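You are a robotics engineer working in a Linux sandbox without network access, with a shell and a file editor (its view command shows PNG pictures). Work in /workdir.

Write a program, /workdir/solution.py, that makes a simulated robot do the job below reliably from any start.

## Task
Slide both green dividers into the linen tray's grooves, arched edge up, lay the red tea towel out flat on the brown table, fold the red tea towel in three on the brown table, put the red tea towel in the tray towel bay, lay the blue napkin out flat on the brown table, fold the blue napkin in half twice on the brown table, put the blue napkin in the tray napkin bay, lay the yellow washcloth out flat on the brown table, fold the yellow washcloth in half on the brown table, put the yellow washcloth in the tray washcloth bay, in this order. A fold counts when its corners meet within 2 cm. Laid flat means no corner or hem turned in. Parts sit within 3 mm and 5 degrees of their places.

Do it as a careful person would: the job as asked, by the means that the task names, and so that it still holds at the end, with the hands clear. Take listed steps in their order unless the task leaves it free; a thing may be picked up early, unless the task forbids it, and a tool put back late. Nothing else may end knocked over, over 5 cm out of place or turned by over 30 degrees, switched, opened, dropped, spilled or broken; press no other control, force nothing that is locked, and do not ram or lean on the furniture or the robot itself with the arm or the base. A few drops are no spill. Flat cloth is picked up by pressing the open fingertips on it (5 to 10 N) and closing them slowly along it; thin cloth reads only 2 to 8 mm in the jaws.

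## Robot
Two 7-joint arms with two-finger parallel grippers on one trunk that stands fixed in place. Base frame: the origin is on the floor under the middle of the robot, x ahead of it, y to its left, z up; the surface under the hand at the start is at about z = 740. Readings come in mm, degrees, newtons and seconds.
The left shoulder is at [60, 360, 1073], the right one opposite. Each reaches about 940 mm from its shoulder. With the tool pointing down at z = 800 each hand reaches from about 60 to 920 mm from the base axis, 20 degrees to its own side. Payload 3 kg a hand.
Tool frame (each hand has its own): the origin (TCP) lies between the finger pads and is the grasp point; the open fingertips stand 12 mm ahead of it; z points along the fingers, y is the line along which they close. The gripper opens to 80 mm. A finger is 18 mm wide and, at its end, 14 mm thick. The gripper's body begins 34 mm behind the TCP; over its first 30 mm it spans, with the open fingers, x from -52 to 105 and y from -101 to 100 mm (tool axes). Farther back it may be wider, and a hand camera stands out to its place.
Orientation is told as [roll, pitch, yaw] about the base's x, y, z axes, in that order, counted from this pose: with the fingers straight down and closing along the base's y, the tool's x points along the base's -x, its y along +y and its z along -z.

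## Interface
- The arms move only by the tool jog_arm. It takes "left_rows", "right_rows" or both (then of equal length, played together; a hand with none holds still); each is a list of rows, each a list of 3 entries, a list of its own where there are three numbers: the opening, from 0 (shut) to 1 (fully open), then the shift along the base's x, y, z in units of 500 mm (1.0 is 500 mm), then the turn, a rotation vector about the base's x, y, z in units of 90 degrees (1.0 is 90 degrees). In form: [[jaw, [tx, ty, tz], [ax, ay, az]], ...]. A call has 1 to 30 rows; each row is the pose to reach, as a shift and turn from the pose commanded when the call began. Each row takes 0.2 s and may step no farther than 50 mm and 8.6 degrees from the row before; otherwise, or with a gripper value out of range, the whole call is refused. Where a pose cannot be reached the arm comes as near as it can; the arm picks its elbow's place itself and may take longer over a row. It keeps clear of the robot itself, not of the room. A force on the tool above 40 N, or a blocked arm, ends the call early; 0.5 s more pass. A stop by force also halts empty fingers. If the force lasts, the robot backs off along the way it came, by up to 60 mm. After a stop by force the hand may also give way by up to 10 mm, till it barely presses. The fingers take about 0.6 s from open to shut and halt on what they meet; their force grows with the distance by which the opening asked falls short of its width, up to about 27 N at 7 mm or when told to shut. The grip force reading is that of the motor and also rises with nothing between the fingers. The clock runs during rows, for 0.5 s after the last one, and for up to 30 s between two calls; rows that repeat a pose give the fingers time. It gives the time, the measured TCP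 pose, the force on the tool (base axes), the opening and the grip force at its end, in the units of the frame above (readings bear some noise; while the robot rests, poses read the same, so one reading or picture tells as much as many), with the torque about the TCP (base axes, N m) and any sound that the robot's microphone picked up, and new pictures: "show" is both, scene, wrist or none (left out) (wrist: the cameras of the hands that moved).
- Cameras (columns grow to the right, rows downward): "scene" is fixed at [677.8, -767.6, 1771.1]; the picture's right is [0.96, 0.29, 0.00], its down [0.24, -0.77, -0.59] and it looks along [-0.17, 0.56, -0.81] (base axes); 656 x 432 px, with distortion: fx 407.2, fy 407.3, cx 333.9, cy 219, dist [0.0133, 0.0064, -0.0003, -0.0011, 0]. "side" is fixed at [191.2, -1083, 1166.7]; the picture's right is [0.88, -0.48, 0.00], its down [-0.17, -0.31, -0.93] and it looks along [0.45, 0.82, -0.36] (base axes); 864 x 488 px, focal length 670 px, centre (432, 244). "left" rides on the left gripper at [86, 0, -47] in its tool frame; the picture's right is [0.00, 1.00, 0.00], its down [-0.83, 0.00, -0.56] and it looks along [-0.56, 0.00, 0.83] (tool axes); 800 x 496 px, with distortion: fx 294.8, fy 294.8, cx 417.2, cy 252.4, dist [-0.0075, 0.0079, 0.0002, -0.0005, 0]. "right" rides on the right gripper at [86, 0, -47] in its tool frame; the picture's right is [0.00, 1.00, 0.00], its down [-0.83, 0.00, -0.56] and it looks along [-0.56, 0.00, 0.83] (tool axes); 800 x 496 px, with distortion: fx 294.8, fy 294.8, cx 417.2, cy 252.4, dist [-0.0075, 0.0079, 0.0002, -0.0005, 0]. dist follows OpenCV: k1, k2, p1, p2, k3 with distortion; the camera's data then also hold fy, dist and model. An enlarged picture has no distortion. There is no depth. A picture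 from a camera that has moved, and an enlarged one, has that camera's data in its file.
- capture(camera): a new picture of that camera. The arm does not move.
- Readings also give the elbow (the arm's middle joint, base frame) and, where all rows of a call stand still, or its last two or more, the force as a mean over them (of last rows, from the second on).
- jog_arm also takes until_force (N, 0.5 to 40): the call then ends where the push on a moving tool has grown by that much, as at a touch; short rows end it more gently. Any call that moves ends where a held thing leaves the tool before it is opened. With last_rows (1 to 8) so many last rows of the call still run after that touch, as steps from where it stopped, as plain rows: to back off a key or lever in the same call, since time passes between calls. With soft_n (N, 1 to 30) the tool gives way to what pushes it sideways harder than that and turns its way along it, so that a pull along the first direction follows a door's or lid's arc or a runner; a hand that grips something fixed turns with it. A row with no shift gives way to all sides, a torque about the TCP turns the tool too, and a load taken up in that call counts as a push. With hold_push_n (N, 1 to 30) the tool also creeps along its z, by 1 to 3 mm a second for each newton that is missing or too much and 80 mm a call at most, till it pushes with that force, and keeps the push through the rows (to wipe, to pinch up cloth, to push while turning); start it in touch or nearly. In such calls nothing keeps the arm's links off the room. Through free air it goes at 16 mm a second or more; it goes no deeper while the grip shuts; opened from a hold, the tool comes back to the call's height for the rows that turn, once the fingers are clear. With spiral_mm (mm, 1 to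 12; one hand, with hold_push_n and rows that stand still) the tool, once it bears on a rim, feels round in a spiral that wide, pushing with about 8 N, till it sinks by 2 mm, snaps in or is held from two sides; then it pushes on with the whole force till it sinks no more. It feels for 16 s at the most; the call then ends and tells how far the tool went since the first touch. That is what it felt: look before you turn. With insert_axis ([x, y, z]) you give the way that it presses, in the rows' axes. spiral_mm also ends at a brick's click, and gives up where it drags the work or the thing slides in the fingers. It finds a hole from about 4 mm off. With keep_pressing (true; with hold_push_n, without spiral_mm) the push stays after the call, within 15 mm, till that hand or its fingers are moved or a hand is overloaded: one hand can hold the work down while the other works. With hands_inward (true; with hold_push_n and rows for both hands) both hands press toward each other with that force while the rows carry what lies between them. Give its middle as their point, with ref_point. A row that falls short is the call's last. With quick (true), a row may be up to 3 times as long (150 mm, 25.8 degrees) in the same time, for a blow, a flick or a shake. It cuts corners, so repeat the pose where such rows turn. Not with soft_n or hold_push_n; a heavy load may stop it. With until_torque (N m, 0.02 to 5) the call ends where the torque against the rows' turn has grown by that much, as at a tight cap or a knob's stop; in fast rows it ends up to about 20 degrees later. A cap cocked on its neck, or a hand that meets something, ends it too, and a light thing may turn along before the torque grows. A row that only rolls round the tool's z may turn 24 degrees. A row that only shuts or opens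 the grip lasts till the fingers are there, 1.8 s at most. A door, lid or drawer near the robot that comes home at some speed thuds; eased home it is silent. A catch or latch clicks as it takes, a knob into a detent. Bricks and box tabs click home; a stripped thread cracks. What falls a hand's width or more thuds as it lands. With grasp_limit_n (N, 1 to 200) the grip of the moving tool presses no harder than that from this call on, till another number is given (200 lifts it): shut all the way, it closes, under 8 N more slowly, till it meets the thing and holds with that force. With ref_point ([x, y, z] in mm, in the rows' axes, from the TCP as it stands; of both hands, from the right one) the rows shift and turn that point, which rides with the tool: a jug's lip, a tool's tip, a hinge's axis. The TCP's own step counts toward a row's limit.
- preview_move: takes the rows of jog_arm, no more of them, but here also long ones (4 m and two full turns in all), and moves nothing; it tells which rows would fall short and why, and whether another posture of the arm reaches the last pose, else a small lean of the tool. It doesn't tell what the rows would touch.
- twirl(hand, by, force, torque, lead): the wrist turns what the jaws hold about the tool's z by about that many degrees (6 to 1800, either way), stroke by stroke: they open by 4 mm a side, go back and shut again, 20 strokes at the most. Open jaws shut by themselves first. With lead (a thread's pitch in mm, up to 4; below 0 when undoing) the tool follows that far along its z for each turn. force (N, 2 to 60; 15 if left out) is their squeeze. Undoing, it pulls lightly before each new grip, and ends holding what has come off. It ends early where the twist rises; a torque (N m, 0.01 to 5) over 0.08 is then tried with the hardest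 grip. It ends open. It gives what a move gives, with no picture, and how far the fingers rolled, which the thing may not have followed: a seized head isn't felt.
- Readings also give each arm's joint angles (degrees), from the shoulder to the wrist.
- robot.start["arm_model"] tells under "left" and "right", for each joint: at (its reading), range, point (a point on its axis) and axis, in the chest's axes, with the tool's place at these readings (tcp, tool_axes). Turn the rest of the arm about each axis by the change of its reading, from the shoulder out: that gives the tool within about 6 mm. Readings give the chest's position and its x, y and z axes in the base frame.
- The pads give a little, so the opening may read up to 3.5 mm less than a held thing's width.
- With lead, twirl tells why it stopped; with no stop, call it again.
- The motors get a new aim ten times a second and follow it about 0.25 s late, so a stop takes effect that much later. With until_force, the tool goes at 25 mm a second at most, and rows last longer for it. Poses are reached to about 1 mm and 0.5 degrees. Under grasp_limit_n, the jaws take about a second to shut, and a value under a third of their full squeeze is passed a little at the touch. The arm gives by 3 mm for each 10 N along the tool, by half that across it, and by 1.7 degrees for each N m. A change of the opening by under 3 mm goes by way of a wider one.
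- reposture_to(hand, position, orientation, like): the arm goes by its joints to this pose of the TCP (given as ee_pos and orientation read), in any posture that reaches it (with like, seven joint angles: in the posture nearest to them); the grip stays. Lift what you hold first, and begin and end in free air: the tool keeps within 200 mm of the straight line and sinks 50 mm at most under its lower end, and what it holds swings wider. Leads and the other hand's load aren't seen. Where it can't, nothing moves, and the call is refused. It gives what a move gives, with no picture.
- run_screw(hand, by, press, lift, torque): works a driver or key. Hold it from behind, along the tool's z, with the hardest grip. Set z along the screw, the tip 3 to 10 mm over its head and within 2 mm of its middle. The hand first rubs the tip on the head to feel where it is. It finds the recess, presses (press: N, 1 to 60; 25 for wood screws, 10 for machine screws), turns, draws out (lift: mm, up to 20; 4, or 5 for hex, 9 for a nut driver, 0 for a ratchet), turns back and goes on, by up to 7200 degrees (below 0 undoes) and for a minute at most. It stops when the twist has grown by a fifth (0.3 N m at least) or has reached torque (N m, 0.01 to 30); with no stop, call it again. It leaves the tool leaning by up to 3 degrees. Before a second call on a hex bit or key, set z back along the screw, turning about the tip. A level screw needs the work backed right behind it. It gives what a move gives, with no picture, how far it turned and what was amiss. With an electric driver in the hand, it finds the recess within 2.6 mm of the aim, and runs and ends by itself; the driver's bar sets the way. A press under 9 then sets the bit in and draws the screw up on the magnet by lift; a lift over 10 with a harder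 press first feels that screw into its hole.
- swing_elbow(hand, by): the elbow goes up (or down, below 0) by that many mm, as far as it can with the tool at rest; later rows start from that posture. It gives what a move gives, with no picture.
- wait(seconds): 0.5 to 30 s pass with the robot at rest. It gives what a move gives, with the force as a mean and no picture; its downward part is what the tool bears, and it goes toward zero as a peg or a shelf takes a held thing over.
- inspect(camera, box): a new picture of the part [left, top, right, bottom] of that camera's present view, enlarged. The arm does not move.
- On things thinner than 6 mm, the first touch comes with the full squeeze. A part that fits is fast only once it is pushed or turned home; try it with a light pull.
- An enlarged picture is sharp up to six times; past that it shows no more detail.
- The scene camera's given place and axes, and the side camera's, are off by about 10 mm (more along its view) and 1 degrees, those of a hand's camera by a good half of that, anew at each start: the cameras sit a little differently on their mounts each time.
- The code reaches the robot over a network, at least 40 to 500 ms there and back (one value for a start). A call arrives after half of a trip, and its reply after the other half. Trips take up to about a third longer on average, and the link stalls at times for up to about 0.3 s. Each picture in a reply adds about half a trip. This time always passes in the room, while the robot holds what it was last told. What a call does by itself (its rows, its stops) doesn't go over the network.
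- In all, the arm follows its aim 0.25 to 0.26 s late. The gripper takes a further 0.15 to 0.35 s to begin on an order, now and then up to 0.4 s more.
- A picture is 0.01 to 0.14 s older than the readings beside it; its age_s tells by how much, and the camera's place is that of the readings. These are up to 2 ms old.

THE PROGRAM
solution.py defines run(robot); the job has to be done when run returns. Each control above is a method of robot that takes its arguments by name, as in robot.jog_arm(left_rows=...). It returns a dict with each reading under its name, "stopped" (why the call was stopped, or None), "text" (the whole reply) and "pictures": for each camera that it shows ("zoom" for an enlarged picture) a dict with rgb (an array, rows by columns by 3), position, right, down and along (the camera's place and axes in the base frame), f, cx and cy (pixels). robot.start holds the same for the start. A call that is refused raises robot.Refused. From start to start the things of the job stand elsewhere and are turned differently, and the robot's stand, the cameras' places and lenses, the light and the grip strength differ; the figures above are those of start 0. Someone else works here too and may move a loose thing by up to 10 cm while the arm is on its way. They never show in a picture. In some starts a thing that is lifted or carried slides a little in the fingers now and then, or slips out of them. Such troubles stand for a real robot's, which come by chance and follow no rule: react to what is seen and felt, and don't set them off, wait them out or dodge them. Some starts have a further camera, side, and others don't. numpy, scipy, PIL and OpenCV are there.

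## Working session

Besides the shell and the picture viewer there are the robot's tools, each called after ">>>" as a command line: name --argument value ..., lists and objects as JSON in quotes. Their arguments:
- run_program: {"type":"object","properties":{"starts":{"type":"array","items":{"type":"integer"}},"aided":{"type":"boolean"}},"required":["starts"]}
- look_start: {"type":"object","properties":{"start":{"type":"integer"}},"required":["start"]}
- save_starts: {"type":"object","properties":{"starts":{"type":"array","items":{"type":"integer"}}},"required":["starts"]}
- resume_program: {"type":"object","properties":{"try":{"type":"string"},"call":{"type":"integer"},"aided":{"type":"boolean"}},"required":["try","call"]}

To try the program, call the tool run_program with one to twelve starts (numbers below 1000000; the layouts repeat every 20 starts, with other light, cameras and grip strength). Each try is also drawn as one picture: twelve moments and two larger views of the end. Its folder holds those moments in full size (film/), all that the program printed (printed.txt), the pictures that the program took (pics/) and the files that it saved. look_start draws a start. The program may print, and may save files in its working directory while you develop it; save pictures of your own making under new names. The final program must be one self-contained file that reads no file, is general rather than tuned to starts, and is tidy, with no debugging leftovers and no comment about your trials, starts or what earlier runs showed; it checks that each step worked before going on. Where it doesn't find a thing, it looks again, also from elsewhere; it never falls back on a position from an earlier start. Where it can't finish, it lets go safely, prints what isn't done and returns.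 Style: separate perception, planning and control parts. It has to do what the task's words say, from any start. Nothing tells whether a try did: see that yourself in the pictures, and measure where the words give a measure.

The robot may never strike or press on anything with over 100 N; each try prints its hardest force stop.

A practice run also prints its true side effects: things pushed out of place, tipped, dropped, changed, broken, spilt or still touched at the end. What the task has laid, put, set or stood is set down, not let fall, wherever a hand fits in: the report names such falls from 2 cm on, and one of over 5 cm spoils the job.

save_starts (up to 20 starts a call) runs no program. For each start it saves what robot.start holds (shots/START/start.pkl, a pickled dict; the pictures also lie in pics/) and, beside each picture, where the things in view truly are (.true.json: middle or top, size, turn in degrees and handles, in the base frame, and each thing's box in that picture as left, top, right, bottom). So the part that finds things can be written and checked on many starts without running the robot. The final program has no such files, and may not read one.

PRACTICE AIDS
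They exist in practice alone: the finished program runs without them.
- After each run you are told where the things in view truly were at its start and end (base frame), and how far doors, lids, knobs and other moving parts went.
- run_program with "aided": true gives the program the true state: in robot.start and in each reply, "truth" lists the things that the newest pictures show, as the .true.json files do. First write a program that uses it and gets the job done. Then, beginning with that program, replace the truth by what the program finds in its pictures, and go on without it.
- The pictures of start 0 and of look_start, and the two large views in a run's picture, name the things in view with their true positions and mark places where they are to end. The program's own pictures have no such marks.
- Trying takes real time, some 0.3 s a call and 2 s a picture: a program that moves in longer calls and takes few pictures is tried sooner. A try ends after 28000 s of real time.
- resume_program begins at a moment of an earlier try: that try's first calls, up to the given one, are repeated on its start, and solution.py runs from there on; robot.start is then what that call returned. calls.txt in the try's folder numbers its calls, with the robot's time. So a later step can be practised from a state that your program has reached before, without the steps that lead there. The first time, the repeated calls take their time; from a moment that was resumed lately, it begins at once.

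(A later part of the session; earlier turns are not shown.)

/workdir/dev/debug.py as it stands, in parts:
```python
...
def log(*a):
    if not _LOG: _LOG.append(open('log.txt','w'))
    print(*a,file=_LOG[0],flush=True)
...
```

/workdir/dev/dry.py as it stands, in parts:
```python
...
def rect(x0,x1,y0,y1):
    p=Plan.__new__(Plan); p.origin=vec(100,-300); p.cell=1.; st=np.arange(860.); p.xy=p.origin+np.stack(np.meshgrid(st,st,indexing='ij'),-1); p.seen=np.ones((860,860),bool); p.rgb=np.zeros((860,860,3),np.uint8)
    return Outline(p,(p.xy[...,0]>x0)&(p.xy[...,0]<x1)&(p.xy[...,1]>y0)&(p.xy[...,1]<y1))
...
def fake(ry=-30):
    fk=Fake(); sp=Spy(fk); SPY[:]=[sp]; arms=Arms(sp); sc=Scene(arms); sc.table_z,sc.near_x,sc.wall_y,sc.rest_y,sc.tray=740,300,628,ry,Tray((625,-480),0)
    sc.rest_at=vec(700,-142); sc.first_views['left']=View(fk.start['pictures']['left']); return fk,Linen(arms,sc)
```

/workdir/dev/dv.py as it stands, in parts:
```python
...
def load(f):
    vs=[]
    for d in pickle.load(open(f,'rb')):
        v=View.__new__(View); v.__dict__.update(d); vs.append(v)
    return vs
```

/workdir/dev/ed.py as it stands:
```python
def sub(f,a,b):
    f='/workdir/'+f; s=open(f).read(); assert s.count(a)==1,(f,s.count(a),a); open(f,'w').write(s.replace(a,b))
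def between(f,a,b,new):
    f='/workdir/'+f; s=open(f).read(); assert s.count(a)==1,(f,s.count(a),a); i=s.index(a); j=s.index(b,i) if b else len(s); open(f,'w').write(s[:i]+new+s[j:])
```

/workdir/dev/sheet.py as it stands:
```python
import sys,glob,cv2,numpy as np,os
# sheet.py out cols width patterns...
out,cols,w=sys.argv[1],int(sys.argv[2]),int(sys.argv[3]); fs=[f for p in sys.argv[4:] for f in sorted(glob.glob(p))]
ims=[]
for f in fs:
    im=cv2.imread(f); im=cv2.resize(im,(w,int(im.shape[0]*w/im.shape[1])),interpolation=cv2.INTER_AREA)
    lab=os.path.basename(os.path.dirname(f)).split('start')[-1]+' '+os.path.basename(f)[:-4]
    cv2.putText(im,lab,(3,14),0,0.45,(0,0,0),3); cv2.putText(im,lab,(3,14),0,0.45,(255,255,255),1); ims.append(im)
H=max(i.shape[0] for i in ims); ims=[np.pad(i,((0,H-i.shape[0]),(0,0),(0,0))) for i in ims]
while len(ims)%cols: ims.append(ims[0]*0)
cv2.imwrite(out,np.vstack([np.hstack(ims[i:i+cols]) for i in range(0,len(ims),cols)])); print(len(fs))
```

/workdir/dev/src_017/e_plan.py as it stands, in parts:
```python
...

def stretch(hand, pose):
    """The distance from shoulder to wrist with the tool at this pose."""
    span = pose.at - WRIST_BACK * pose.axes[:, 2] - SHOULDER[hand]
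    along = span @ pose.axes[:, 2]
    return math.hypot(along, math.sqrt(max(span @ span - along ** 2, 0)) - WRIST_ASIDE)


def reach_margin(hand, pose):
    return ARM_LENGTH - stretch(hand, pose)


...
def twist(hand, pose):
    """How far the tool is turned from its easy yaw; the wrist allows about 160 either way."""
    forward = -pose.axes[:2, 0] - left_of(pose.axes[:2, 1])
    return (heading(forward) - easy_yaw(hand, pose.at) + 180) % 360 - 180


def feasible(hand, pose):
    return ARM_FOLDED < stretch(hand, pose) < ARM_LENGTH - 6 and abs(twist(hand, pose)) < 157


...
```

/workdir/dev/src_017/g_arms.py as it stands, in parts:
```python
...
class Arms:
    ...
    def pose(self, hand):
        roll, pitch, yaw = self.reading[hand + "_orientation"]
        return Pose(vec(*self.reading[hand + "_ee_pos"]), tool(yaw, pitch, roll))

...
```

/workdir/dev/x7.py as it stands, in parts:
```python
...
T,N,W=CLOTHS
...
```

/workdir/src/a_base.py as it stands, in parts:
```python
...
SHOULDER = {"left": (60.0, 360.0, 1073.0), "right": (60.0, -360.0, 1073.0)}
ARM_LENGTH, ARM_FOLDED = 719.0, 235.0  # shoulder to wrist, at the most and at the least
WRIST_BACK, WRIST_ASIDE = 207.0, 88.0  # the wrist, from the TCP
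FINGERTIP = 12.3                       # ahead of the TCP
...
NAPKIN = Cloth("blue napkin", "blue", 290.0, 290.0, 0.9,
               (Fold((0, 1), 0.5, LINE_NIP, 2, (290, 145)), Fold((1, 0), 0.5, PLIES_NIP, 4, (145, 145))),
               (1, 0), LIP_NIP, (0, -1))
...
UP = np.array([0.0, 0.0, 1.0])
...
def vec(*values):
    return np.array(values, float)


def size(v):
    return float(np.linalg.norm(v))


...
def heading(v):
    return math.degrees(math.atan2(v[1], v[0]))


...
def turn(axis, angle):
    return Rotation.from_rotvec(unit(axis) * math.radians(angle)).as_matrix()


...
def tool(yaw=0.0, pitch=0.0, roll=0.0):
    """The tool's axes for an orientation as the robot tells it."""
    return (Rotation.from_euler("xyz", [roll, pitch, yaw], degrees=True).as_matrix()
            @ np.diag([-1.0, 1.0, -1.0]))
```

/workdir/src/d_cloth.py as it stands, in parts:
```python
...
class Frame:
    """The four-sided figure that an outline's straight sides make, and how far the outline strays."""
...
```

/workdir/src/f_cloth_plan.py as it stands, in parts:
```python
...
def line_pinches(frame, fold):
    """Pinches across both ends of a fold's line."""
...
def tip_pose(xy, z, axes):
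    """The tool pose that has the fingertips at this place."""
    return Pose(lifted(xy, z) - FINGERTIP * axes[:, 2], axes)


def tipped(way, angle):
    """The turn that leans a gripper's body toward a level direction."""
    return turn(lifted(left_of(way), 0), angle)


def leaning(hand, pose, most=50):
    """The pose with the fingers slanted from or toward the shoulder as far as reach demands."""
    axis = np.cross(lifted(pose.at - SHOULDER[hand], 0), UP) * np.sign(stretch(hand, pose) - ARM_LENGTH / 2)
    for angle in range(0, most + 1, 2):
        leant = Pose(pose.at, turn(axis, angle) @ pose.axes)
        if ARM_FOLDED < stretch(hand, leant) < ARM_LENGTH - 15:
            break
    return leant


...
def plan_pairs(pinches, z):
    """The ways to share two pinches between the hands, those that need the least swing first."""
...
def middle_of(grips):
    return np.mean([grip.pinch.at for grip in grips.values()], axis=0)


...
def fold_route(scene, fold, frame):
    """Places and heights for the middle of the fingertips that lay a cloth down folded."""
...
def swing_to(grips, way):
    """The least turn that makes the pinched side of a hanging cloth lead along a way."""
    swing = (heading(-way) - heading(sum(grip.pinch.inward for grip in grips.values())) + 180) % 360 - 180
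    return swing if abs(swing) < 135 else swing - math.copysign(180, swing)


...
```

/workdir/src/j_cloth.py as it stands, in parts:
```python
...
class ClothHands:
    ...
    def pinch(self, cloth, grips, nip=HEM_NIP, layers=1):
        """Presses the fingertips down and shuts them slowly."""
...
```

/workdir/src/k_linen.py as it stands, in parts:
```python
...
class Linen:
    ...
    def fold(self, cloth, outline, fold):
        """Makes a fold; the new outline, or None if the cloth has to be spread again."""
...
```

View /workdir/v/a.png

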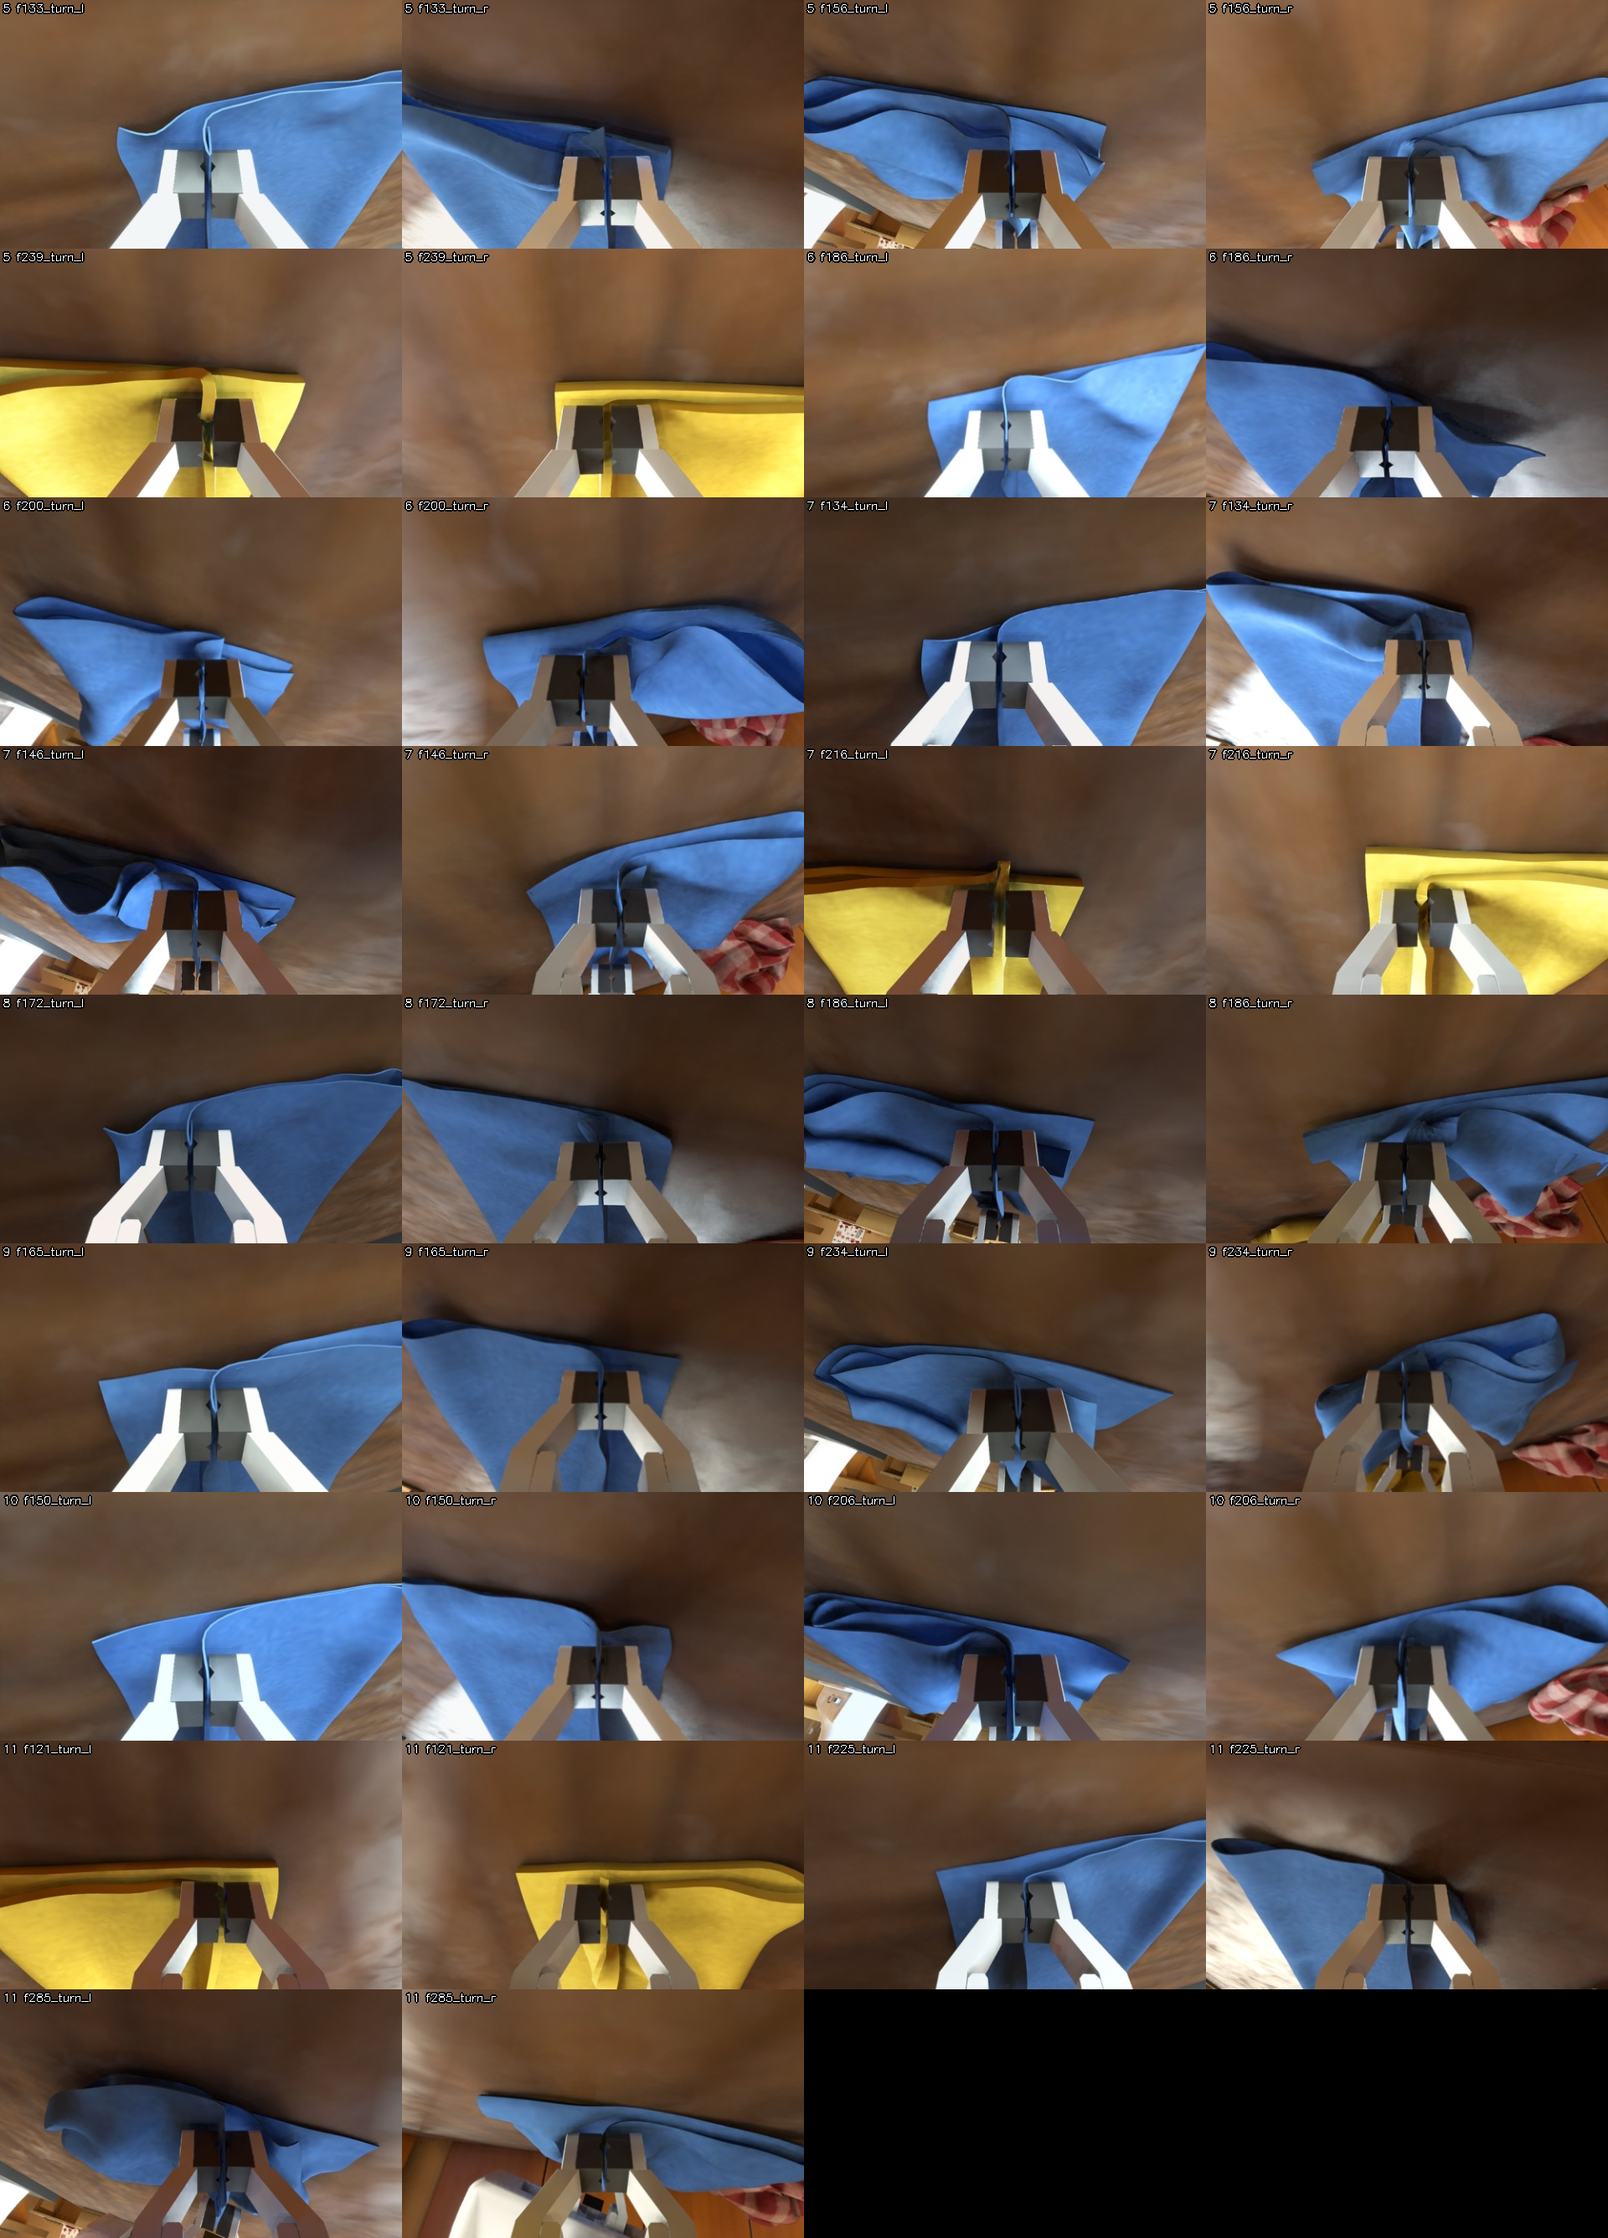

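```bash
cd /workdir; for s in 0 1 2 3 4 5 6 7 8 9 10 11; do echo "$s: $(grep -h 'NOTE\|PINCH fold\|PINCH stow\|PINCH lay\|PINCH turn' runs/017_start$s/log.txt | cut -c1-60 | tr '\n' ';' | sed 's/NOTE //g; s/   PINCH/P/g; s/hang [^;]*;//g; s/laid [^;]*;//g; s/down [^;]*;//g' | cut -c1-700)"; done;  ls runs/017_start*/c*_{R,M}*_r.jpg;  python3 dev/sheet.py v/a.png 4 480 runs/017_start*/c*_{R,M}*.jpg
```

```text
0: FLAT;P fold True [2.6, 2.6];262 137 260 134 c2 F1;P stow True [10.7, 10.3];FLAT;P fold True [2.2, 2.0];148 299 148 292 c7 F1;P fold_m True [2.7, 2.6];M3 [2.7, 2.6];151 298 146 286 c10 M3;P fold_by_end True [2.7, 2.5];154 130 156 130 c13 R;P stow True [2.5];
1: 
2: FLAT;P fold True [2.4, 2.8];260 140 255 138 c4 F1;P stow True [3.6];FLAT;P fold True [2.3, 2.3];149 290 145 297 c5 F1;P fold_m True [4.6];MS [4.6, 1.6];148 292 140 271 c12 MS;P fold_by_end True [2.9, 1.8];156 152 150 127 c12 R;P stow True [3.6];
3: FLAT;P fold True [2.6, 2.8];267 134 258 130 c10 F1;P stow True [12.2];
4: FLAT;P fold True [2.7, 2.4];261 133 256 151 c4 F1;P stow True [3.9, 8.8];
5: FLAT;P fold True [2.0, 1.8];147 296 148 298 c4 F1;P fold_m True [2.8];MS [2.8, 2.3];142 278 145 278 c4 MS;P fold_by_end True [11.0, 2.1];159 157 150 131 c6 R;P stow True [4.5];
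6: FLAT;P fold True [1.8, 2.2];146 307 146 298 c9 F1;P fold_m True [2.4, 1.9];M3 [2.4, 1.9];146 301 152 291 c16 M3;P fold_by_end True [2.3, 2.9];200 70 185 217 c41 R;P stow True [4.4];
7: FLAT;P fold True [2.0, 2.0];150 306 145 298 c6 F1;P fold_m True [2.5, 2.7];M8 [2.5, 2.7];146 300 146 288 c7 M8;P fold_by_end True [3.6, 1.7];153 189 168 152 c19 R;P stow True [6.6];FLAT;P fold True [4.7, 5.5];262 138 264 140 c5 F1;P stow True [7.1];
8: FLAT;P fold True [1.6, 2.3];147 295 146 298 c2 F1;P fold_by_end True [2.6, 1.9];171 139 155 163 c14 R;P stow True [2.7];
9: FLAT;P fold True [4.1, 2.7];267 111 283 138 c9 F1;P fold True [3.7, 4.1];275 168 269 194 c18 F1;P stow True [4.4];
10: FLAT;P fold True [4.7, 4.2];272 133 275 132 c5 F1;P stow True [11.6];FLAT;P fold True [2.3, 2.3];149 293 149 300 c8 F1;P fold_m True [4.4, 10.1];M3 [4.4, 10.1];146 158 176 168 c23 M3;P stow True [3.4];
11: FLAT;P fold True [4.7, 4.2];273 135 274 132 c6 F1;P stow True [8.8];FLAT;P fold True [2.5, 2.5];261 135 258 135 c4 F1;P stow True [8.6, 7.3];
runs/017_start0/c271_R_r.jpg
runs/017_start10/c307_M3_r.jpg
runs/017_start2/c322_R_r.jpg
runs/017_start5/c235_R_r.jpg
runs/017_start6/c225_R_r.jpg
runs/017_start7/c187_R_r.jpg
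runs/017_start8/c189_R_r.jpg
14
```

View /workdir/v/a.png

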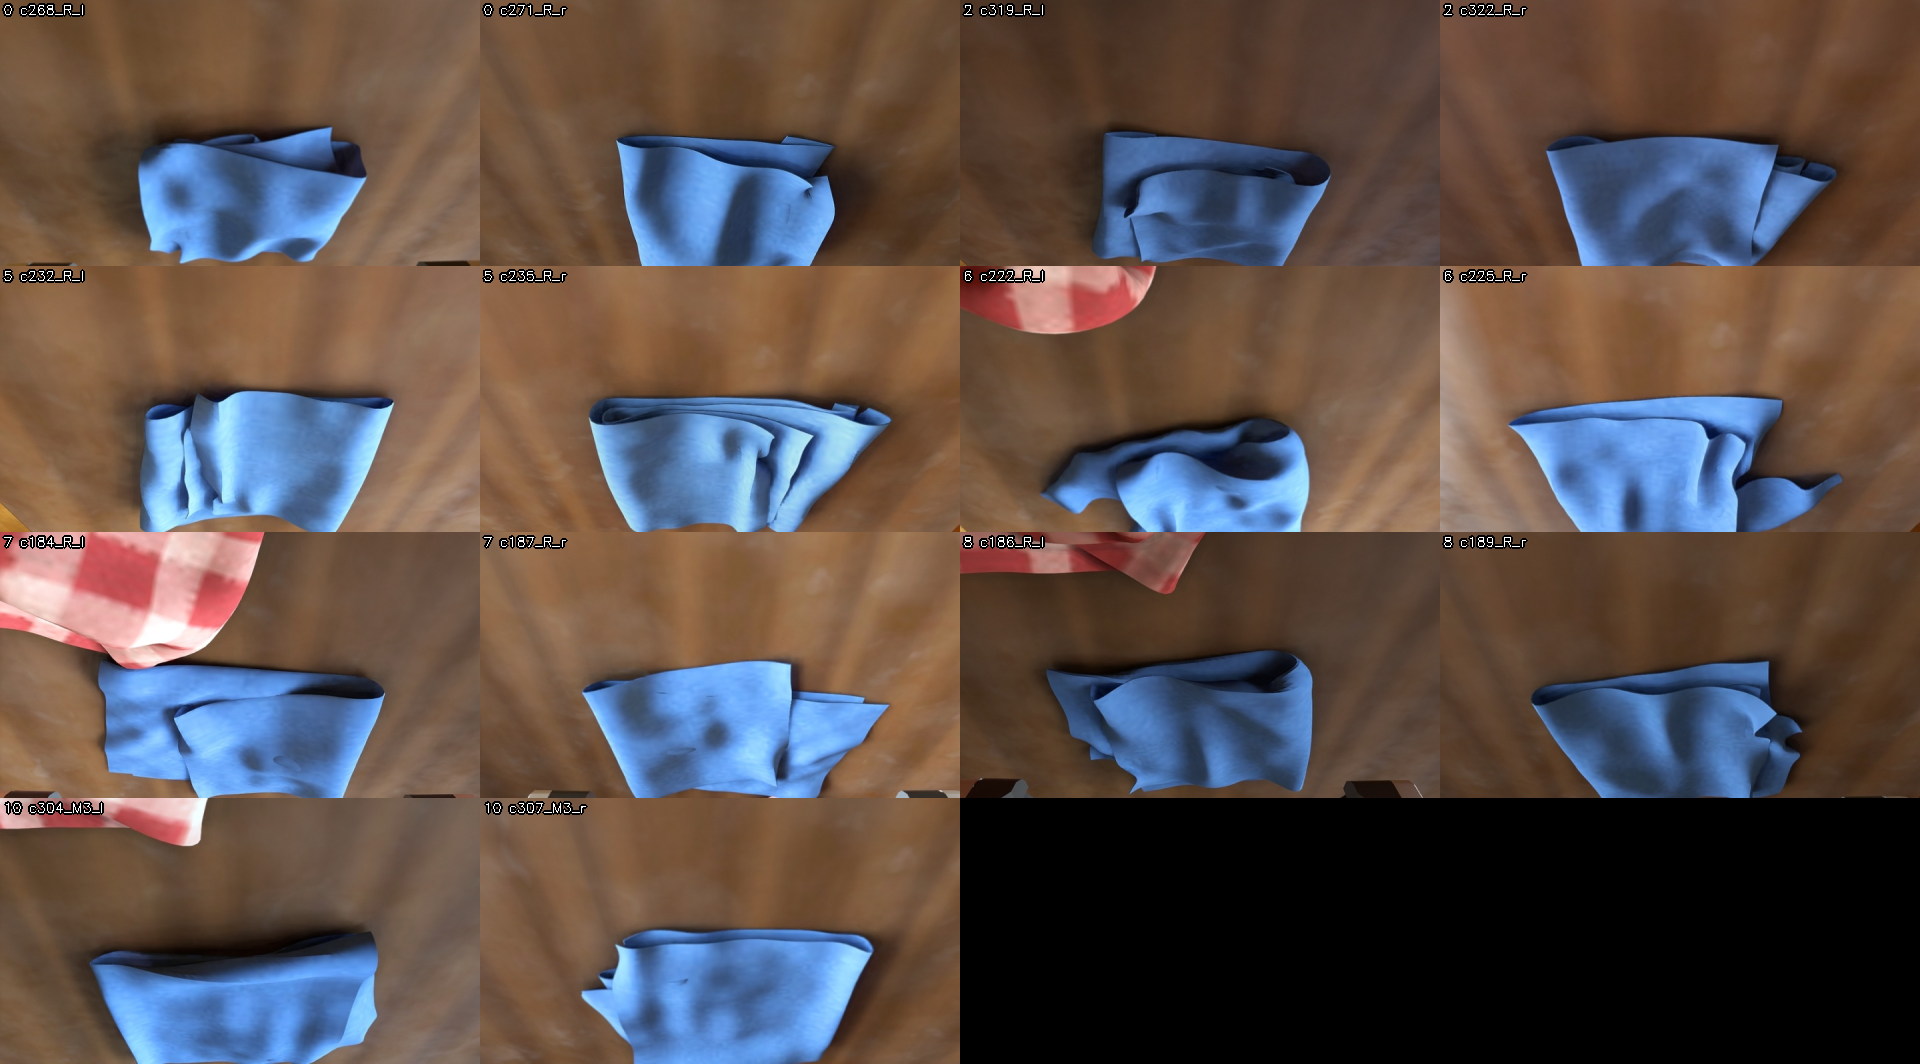

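```bash
cd /workdir; cat dev/dry.py | head -70; cat > /tmp/s1.py <<'E'
import pickle,cv2,numpy as np,glob,re
ims=[]
for s in (0,1,3,9,11):
    L=open(f'/workdir/runs/019_start{s}/log.txt').read().split('\n')
    for i,l in enumerate(L):
        if l.startswith('NOTE FOLD blue 1 True'):
            n=max(int(m[1]) for k in L[:i] for m in [re.match(r'\[(\d+)\]',k)] if m)
            png,origin,*_=pickle.load(open(f'/workdir/runs/019_start{s}/p{n:03d}.pkl','rb'))
            im=cv2.imdecode(png,1)[...,::-1]; b=(im[...,0].astype(int)-im[...,2]>40); 
            from scipy import ndimage as N
            lab,_=N.label(b); m=lab==1+np.argmax(np.bincount(lab.ravel())[1:]); r,c=np.where(m)
            r0,c0=int(r.mean()),int(c.mean()); ims.append(cv2.resize(im[r0-165:r0+165,c0-95:c0+95],None,fx=2.4,fy=2.4,interpolation=cv2.INTER_CUBIC))
print(len(ims)); cv2.imwrite('/workdir/v/a.png',np.vstack([np.hstack(ims[:4]),np.hstack(ims[4:8])]))
E
python3 /tmp/s1.py
```

```text
# dry run of the cloth moves against a perfect fake robot, on a saved outline
import sys,pickle,glob,numpy as np
src=open('/workdir/solution.py').read(); exec(src)
os.chdir('/tmp')
class Fake:
    Refused=Exception
    def __init__(s):
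        s.start=pickle.load(open('/workdir/shots/0/start.pkl','rb')); s.r=dict(s.start); s.P={h:Pose(vec(*s.start[h+'_ee_pos']),tool()) for h in HANDS}; s.worst=[]
    def inspect(s,**kw): return {'pictures':{'zoom':s.start['pictures']['left']}}
    def capture(s,**kw): return s.inspect()
    def preview_move(s,**kw): return {'text':'ok'}
    def reposture_to(s,hand,position,orientation,like):
        r,p,y=orientation; s.P[hand]=Pose(vec(*position),tool(y,p,r)); s.r[hand+'_ee_pos']=position; s.r[hand+'_orientation']=orientation; s.r['t']+=2.5; s.r['stopped']=None
        return dict(s.r)
    def jog_arm(s,**kw):
        n=0
        for h in HANDS:
            rows=kw.get(h+'_rows')
            if not rows: continue
            b=s.P[h]; prev=b; n=len(rows); assert n<=30
            for j,t,a in rows:
                p=Pose(b.at+500*vec(*t),Rotation.from_rotvec(vec(*a)*90,degrees=True).as_matrix()@b.axes)
                assert 0<=j<=1 and size(p.at-prev.at)<=50 and angle_of(p.axes@prev.axes.T)<=8.6,(j,size(p.at-prev.at),angle_of(p.axes@prev.axes.T)); prev=p
                if reach_margin(h,p)<3 or abs(twist(h,p))>158: s.worst.append((sys._getframe(3).f_code.co_name,h,p.at.round(),round(reach_margin(h,p)),round(twist(h,p))))
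            s.P[h]=p; s.r[h+'_ee_pos']=p.at.tolist(); s.r[h+'_orientation']=Rotation.from_matrix(p.axes@np.diag([-1.,1,-1])).as_euler('xyz',degrees=True).tolist(); s.r[h+'_gripper_width']=max(80*j,3)
        s.r['t']+=0.2*n+0.8; s.r['stopped']=None
        return dict(s.r)

def rect(x0,x1,y0,y1):
    p=Plan.__new__(Plan); p.origin=vec(100,-300); p.cell=1.; st=np.arange(860.); p.xy=p.origin+np.stack(np.meshgrid(st,st,indexing='ij'),-1); p.seen=np.ones((860,860),bool); p.rgb=np.zeros((860,860,3),np.uint8)
    return Outline(p,(p.xy[...,0]>x0)&(p.xy[...,0]<x1)&(p.xy[...,1]>y0)&(p.xy[...,1]<y1))
C={c.colour:c for c in CLOTHS}
def loadp(f):
    png,origin,seen,colour,nx,wy=pickle.load(open(f,'rb'))
    p=Plan.__new__(Plan); p.origin=origin; p.cell=1.; st=np.arange(860.); p.xy=p.origin+np.stack(np.meshgrid(st,st,indexing='ij'),-1)
    p.seen=np.unpackbits(seen)[:860*860].reshape(860,860)>0; p.rgb=cv2.imdecode(png,1)
    x,y=np.moveaxis(p.xy,-1,0); area=(x>nx+3)&(x<nx+690)&(y<wy-4)&(y>-310)
    return p,area,C[colour]
def loado(f):
    p,area,c=loadp(f); m=cloth_mask(p,c.colour,area); return (None if m is None else Outline(p,m)),c
def fake(ry=-30):
    fk=Fake(); sp=Spy(fk); SPY[:]=[sp]; arms=Arms(sp); sc=Scene(arms); sc.table_z,sc.near_x,sc.wall_y,sc.rest_y,sc.tray=740,300,628,ry,Tray((625,-480),0)
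    sc.rest_at=vec(700,-142); sc.first_views['left']=View(fk.start['pictures']['left']); return fk,Linen(arms,sc)
8
```

View /workdir/v/a.png

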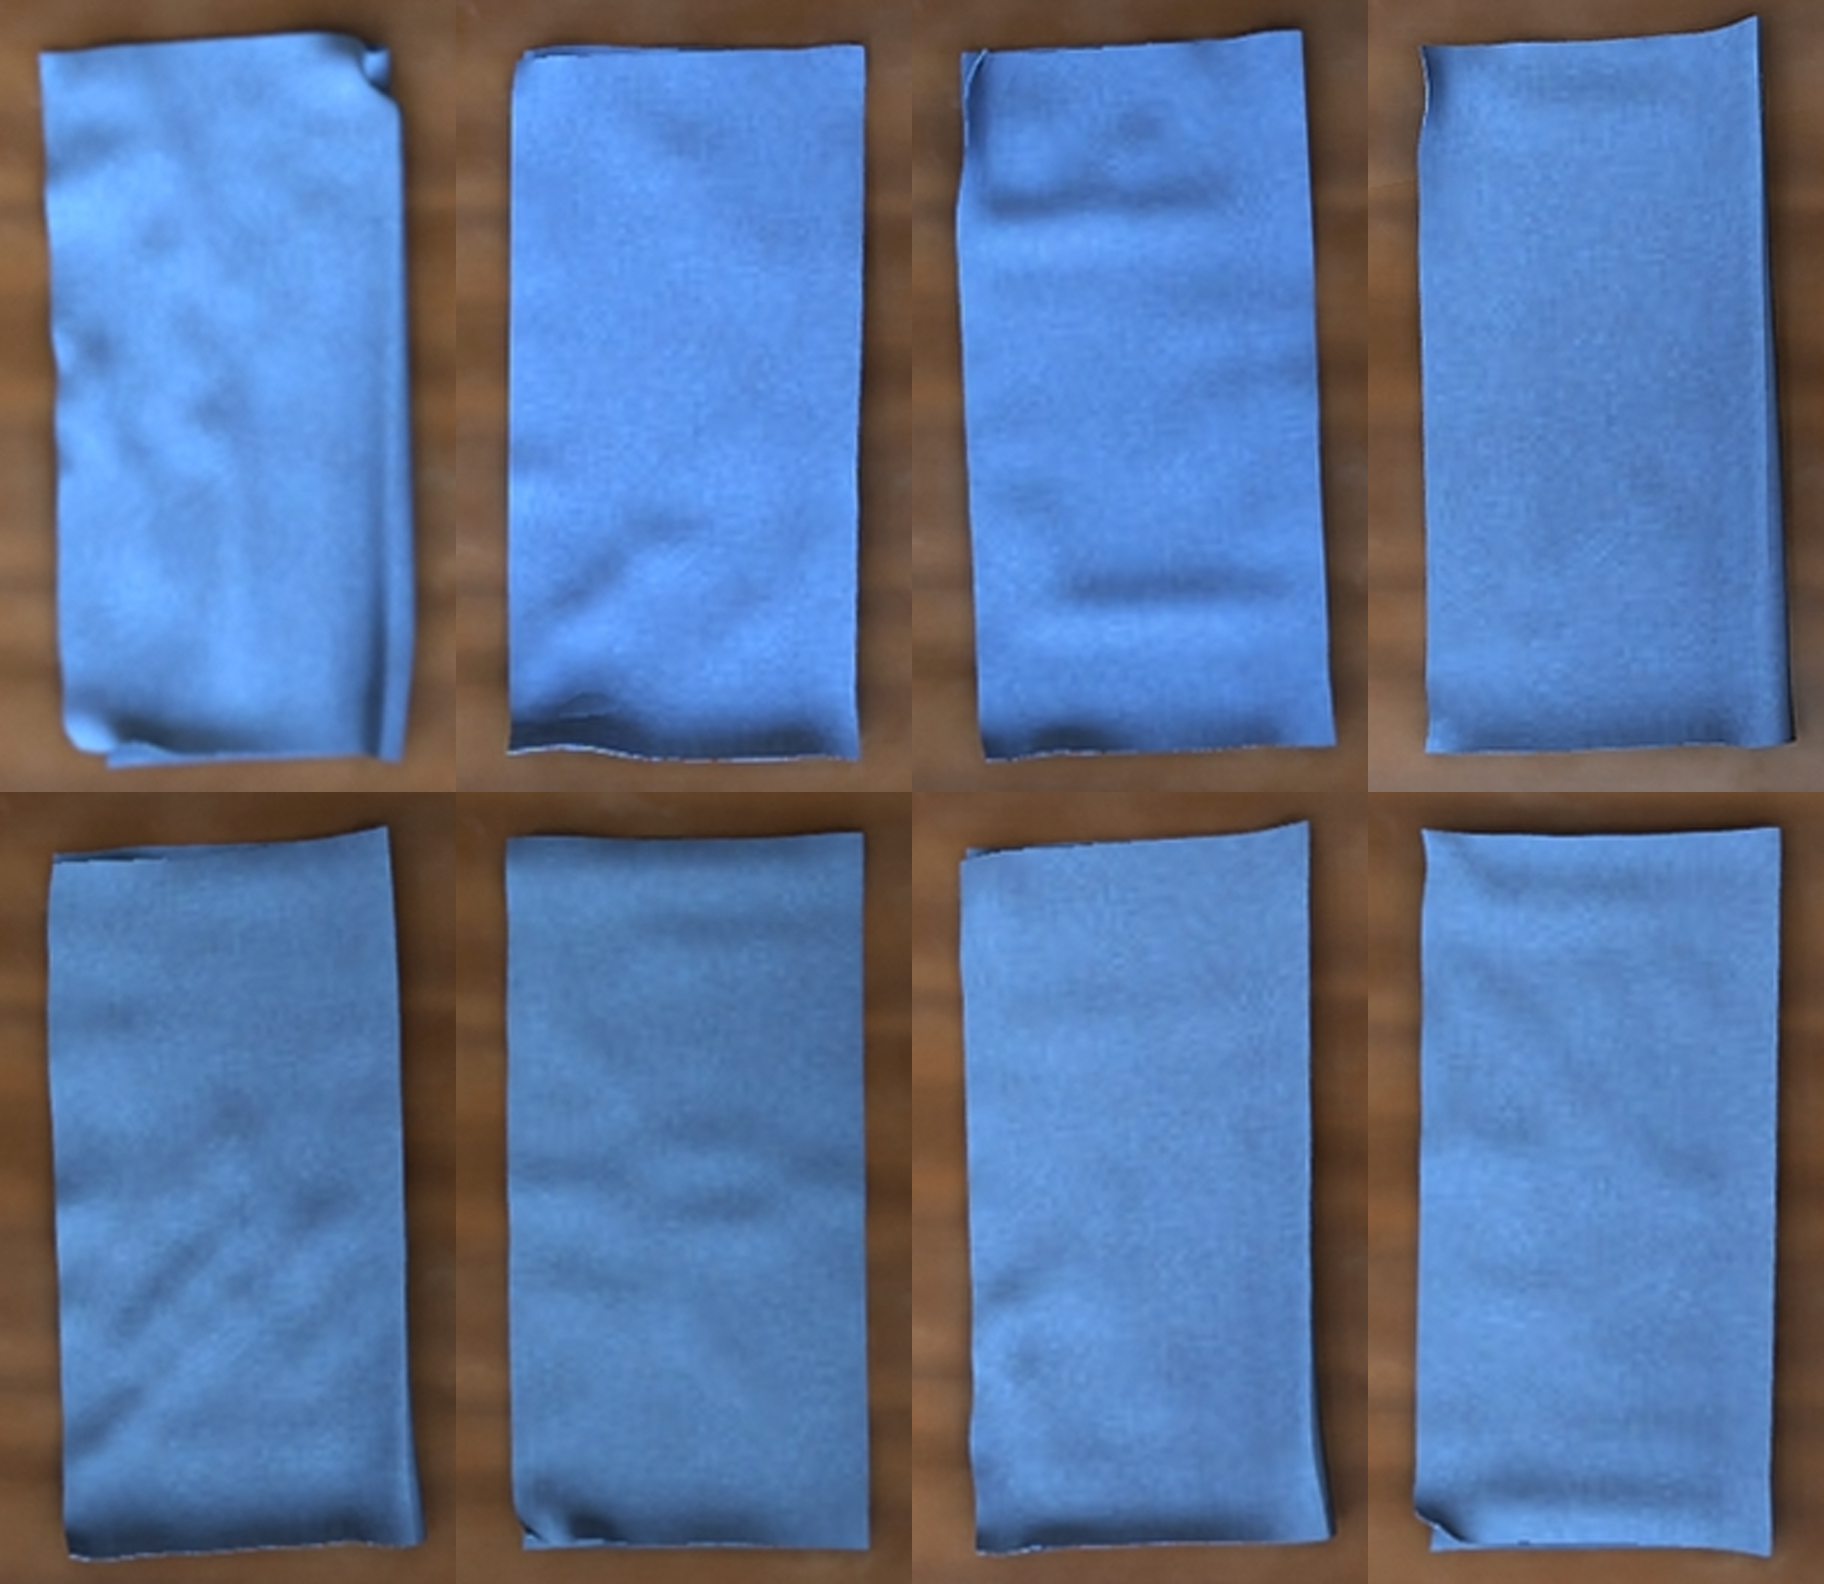

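```bash
cd /workdir; cp -r src dev/src_019; cat dev/ed.py; cat > /tmp/p1.py <<'E'
from ed import *
sub('src/a_base.py','''ARM_LENGTH, ARM_FOLDED = 719.0, 235.0  # shoulder to wrist, at the most and at the least
''','''UPPER_ARM, FOREARM = 326.6, 392.8
ARM_LENGTH, ARM_FOLDED = 719.0, 235.0  # shoulder to wrist, at the most and at the least
''')
between('src/e_plan.py','def stretch(','def reach_margin(','''def wrist_from_shoulder(hand, pose):
    """How far the wrist lies from the shoulder, along the tool and across it."""
    span = pose.at - WRIST_BACK * pose.axes[:, 2] - SHOULDER[hand]
    along = span @ pose.axes[:, 2]
    return vec(along, math.sqrt(max(span @ span - along ** 2, 0)) - WRIST_ASIDE)


def stretch(hand, pose):
    return size(wrist_from_shoulder(hand, pose))


def wrist_bend(hand, pose):
    """The reading of the sixth joint with the tool at this pose; it stops near zero."""
    reach = stretch(hand, pose)
    corner = np.clip((FOREARM ** 2 + reach ** 2 - UPPER_ARM ** 2) / (2 * FOREARM * reach), -1, 1)
    return heading(wrist_from_shoulder(hand, pose)) - math.degrees(math.acos(corner)) - 12.1


def cramped(hand, pose):
    return stretch(hand, pose) < ARM_FOLDED or wrist_bend(hand, pose) < 7


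''')
sub('src/e_plan.py','''    return ARM_FOLDED < stretch(hand, pose) < ARM_LENGTH - 6 and abs(twist(hand, pose)) < 157''',
'''    return not cramped(hand, pose) and reach_margin(hand, pose) > 6 and abs(twist(hand, pose)) < 157''')
sub('src/f_cloth_plan.py','''        if ARM_FOLDED < stretch(hand, leant) < ARM_LENGTH - 15:''','''        if not cramped(hand, leant) and reach_margin(hand, leant) > 15:''')
E
PYTHONPATH=dev python3 /tmp/p1.py; grep -n "def wrist_from" -B3 -A28 src/e_plan.py; dev/build.sh; cat > /tmp/t1.py <<'E'
exec(open('/workdir/dev/dry.py').read())
fk,L=fake(); fold=NAPKIN.folds[1]
o=rect(377,667,146,296); fr=Frame(o,fold.way); G=plan_pairs(line_pinches(fr,fold),740); print(len(G)); g=G[0]
for spot,h in fold_route(L.scene,fold,fr):
    row=[]
    for sl in (0,6,12,18,24):
        rot=turn(UP,swing_to(g,vec(1,0)))
        row.append([round(wrist_bend(hd,tip_pose(spot+gr.pinch.at-middle_of(g),740+h,tipped(vec(1,0),sl)@gr.axes))) for hd,gr in g.items()])
    print(spot,round(h),row)
print(tipped(vec(1,0),10)@tool()[:,2])
for hd,gr in g.items(): print(hd,gr.pose.at,gr.pose.axes[:,2],wrist_bend(hd,gr.pose))
E
python3 /tmp/t1.py
```

```text
def sub(f,a,b):
    f='/workdir/'+f; s=open(f).read(); assert s.count(a)==1,(f,s.count(a),a); open(f,'w').write(s.replace(a,b))
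def between(f,a,b,new):
    f='/workdir/'+f; s=open(f).read(); assert s.count(a)==1,(f,s.count(a),a); i=s.index(a); j=s.index(b,i) if b else len(s); open(f,'w').write(s[:i]+new+s[j:])
3-# Planning: reach, viewpoints and divider grasps
4-# ======================================================================================
5-
6:def wrist_from_shoulder(hand, pose):
7-    """How far the wrist lies from the shoulder, along the tool and across it."""
8-    span = pose.at - WRIST_BACK * pose.axes[:, 2] - SHOULDER[hand]
9-    along = span @ pose.axes[:, 2]
10-    return vec(along, math.sqrt(max(span @ span - along ** 2, 0)) - WRIST_ASIDE)
11-
12-
13-def stretch(hand, pose):
14-    return size(wrist_from_shoulder(hand, pose))
15-
16-
17-def wrist_bend(hand, pose):
18-    """The reading of the sixth joint with the tool at this pose; it stops near zero."""
19-    reach = stretch(hand, pose)
20-    corner = np.clip((FOREARM ** 2 + reach ** 2 - UPPER_ARM ** 2) / (2 * FOREARM * reach), -1, 1)
21-    return heading(wrist_from_shoulder(hand, pose)) - math.degrees(math.acos(corner)) - 12.1
22-
23-
24-def cramped(hand, pose):
25-    return stretch(hand, pose) < ARM_FOLDED or wrist_bend(hand, pose) < 7
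26-
27-
28-def reach_margin(hand, pose):
29-    return ARM_LENGTH - stretch(hand, pose)
30-
31-
32-def within_reach(hand, pose):
33-    """The pose, moved in or out at its height if the arm cannot stretch or fold that far."""
34-    outward = unit(lifted(pose.at - WRIST_BACK * pose.axes[:, 2] - SHOULDER[hand], 0))
1
[250.   0.] 144 [[15, 15], [20, 20], [26, 26], [31, 31], [36, 36]]
[250.   0.] 72 [[-3, -3], [4, 4], [10, 10], [17, 17], [23, 23]]
[335.   0.] 72 [[4, 4], [11, 11], [18, 18], [25, 25], [32, 32]]
[382.   0.] 28 [[1, 1], [9, 9], [16, 16], [24, 24], [31, 31]]
[439.   0.] 28 [[6, 6], [14, 14], [22, 22], [30, 30], [38, 38]]
[459.   0.] 11 [[6, 6], [15, 15], [23, 23], [31, 31], [38, 38]]
[-0.2  0.  -1. ]
left [492.  285.6 753.5] [-0.  -0.2 -1. ] 7.606227903650707
right [492.  156.4 753.5] [ 0.   0.2 -1. ] 22.117337278475503
```

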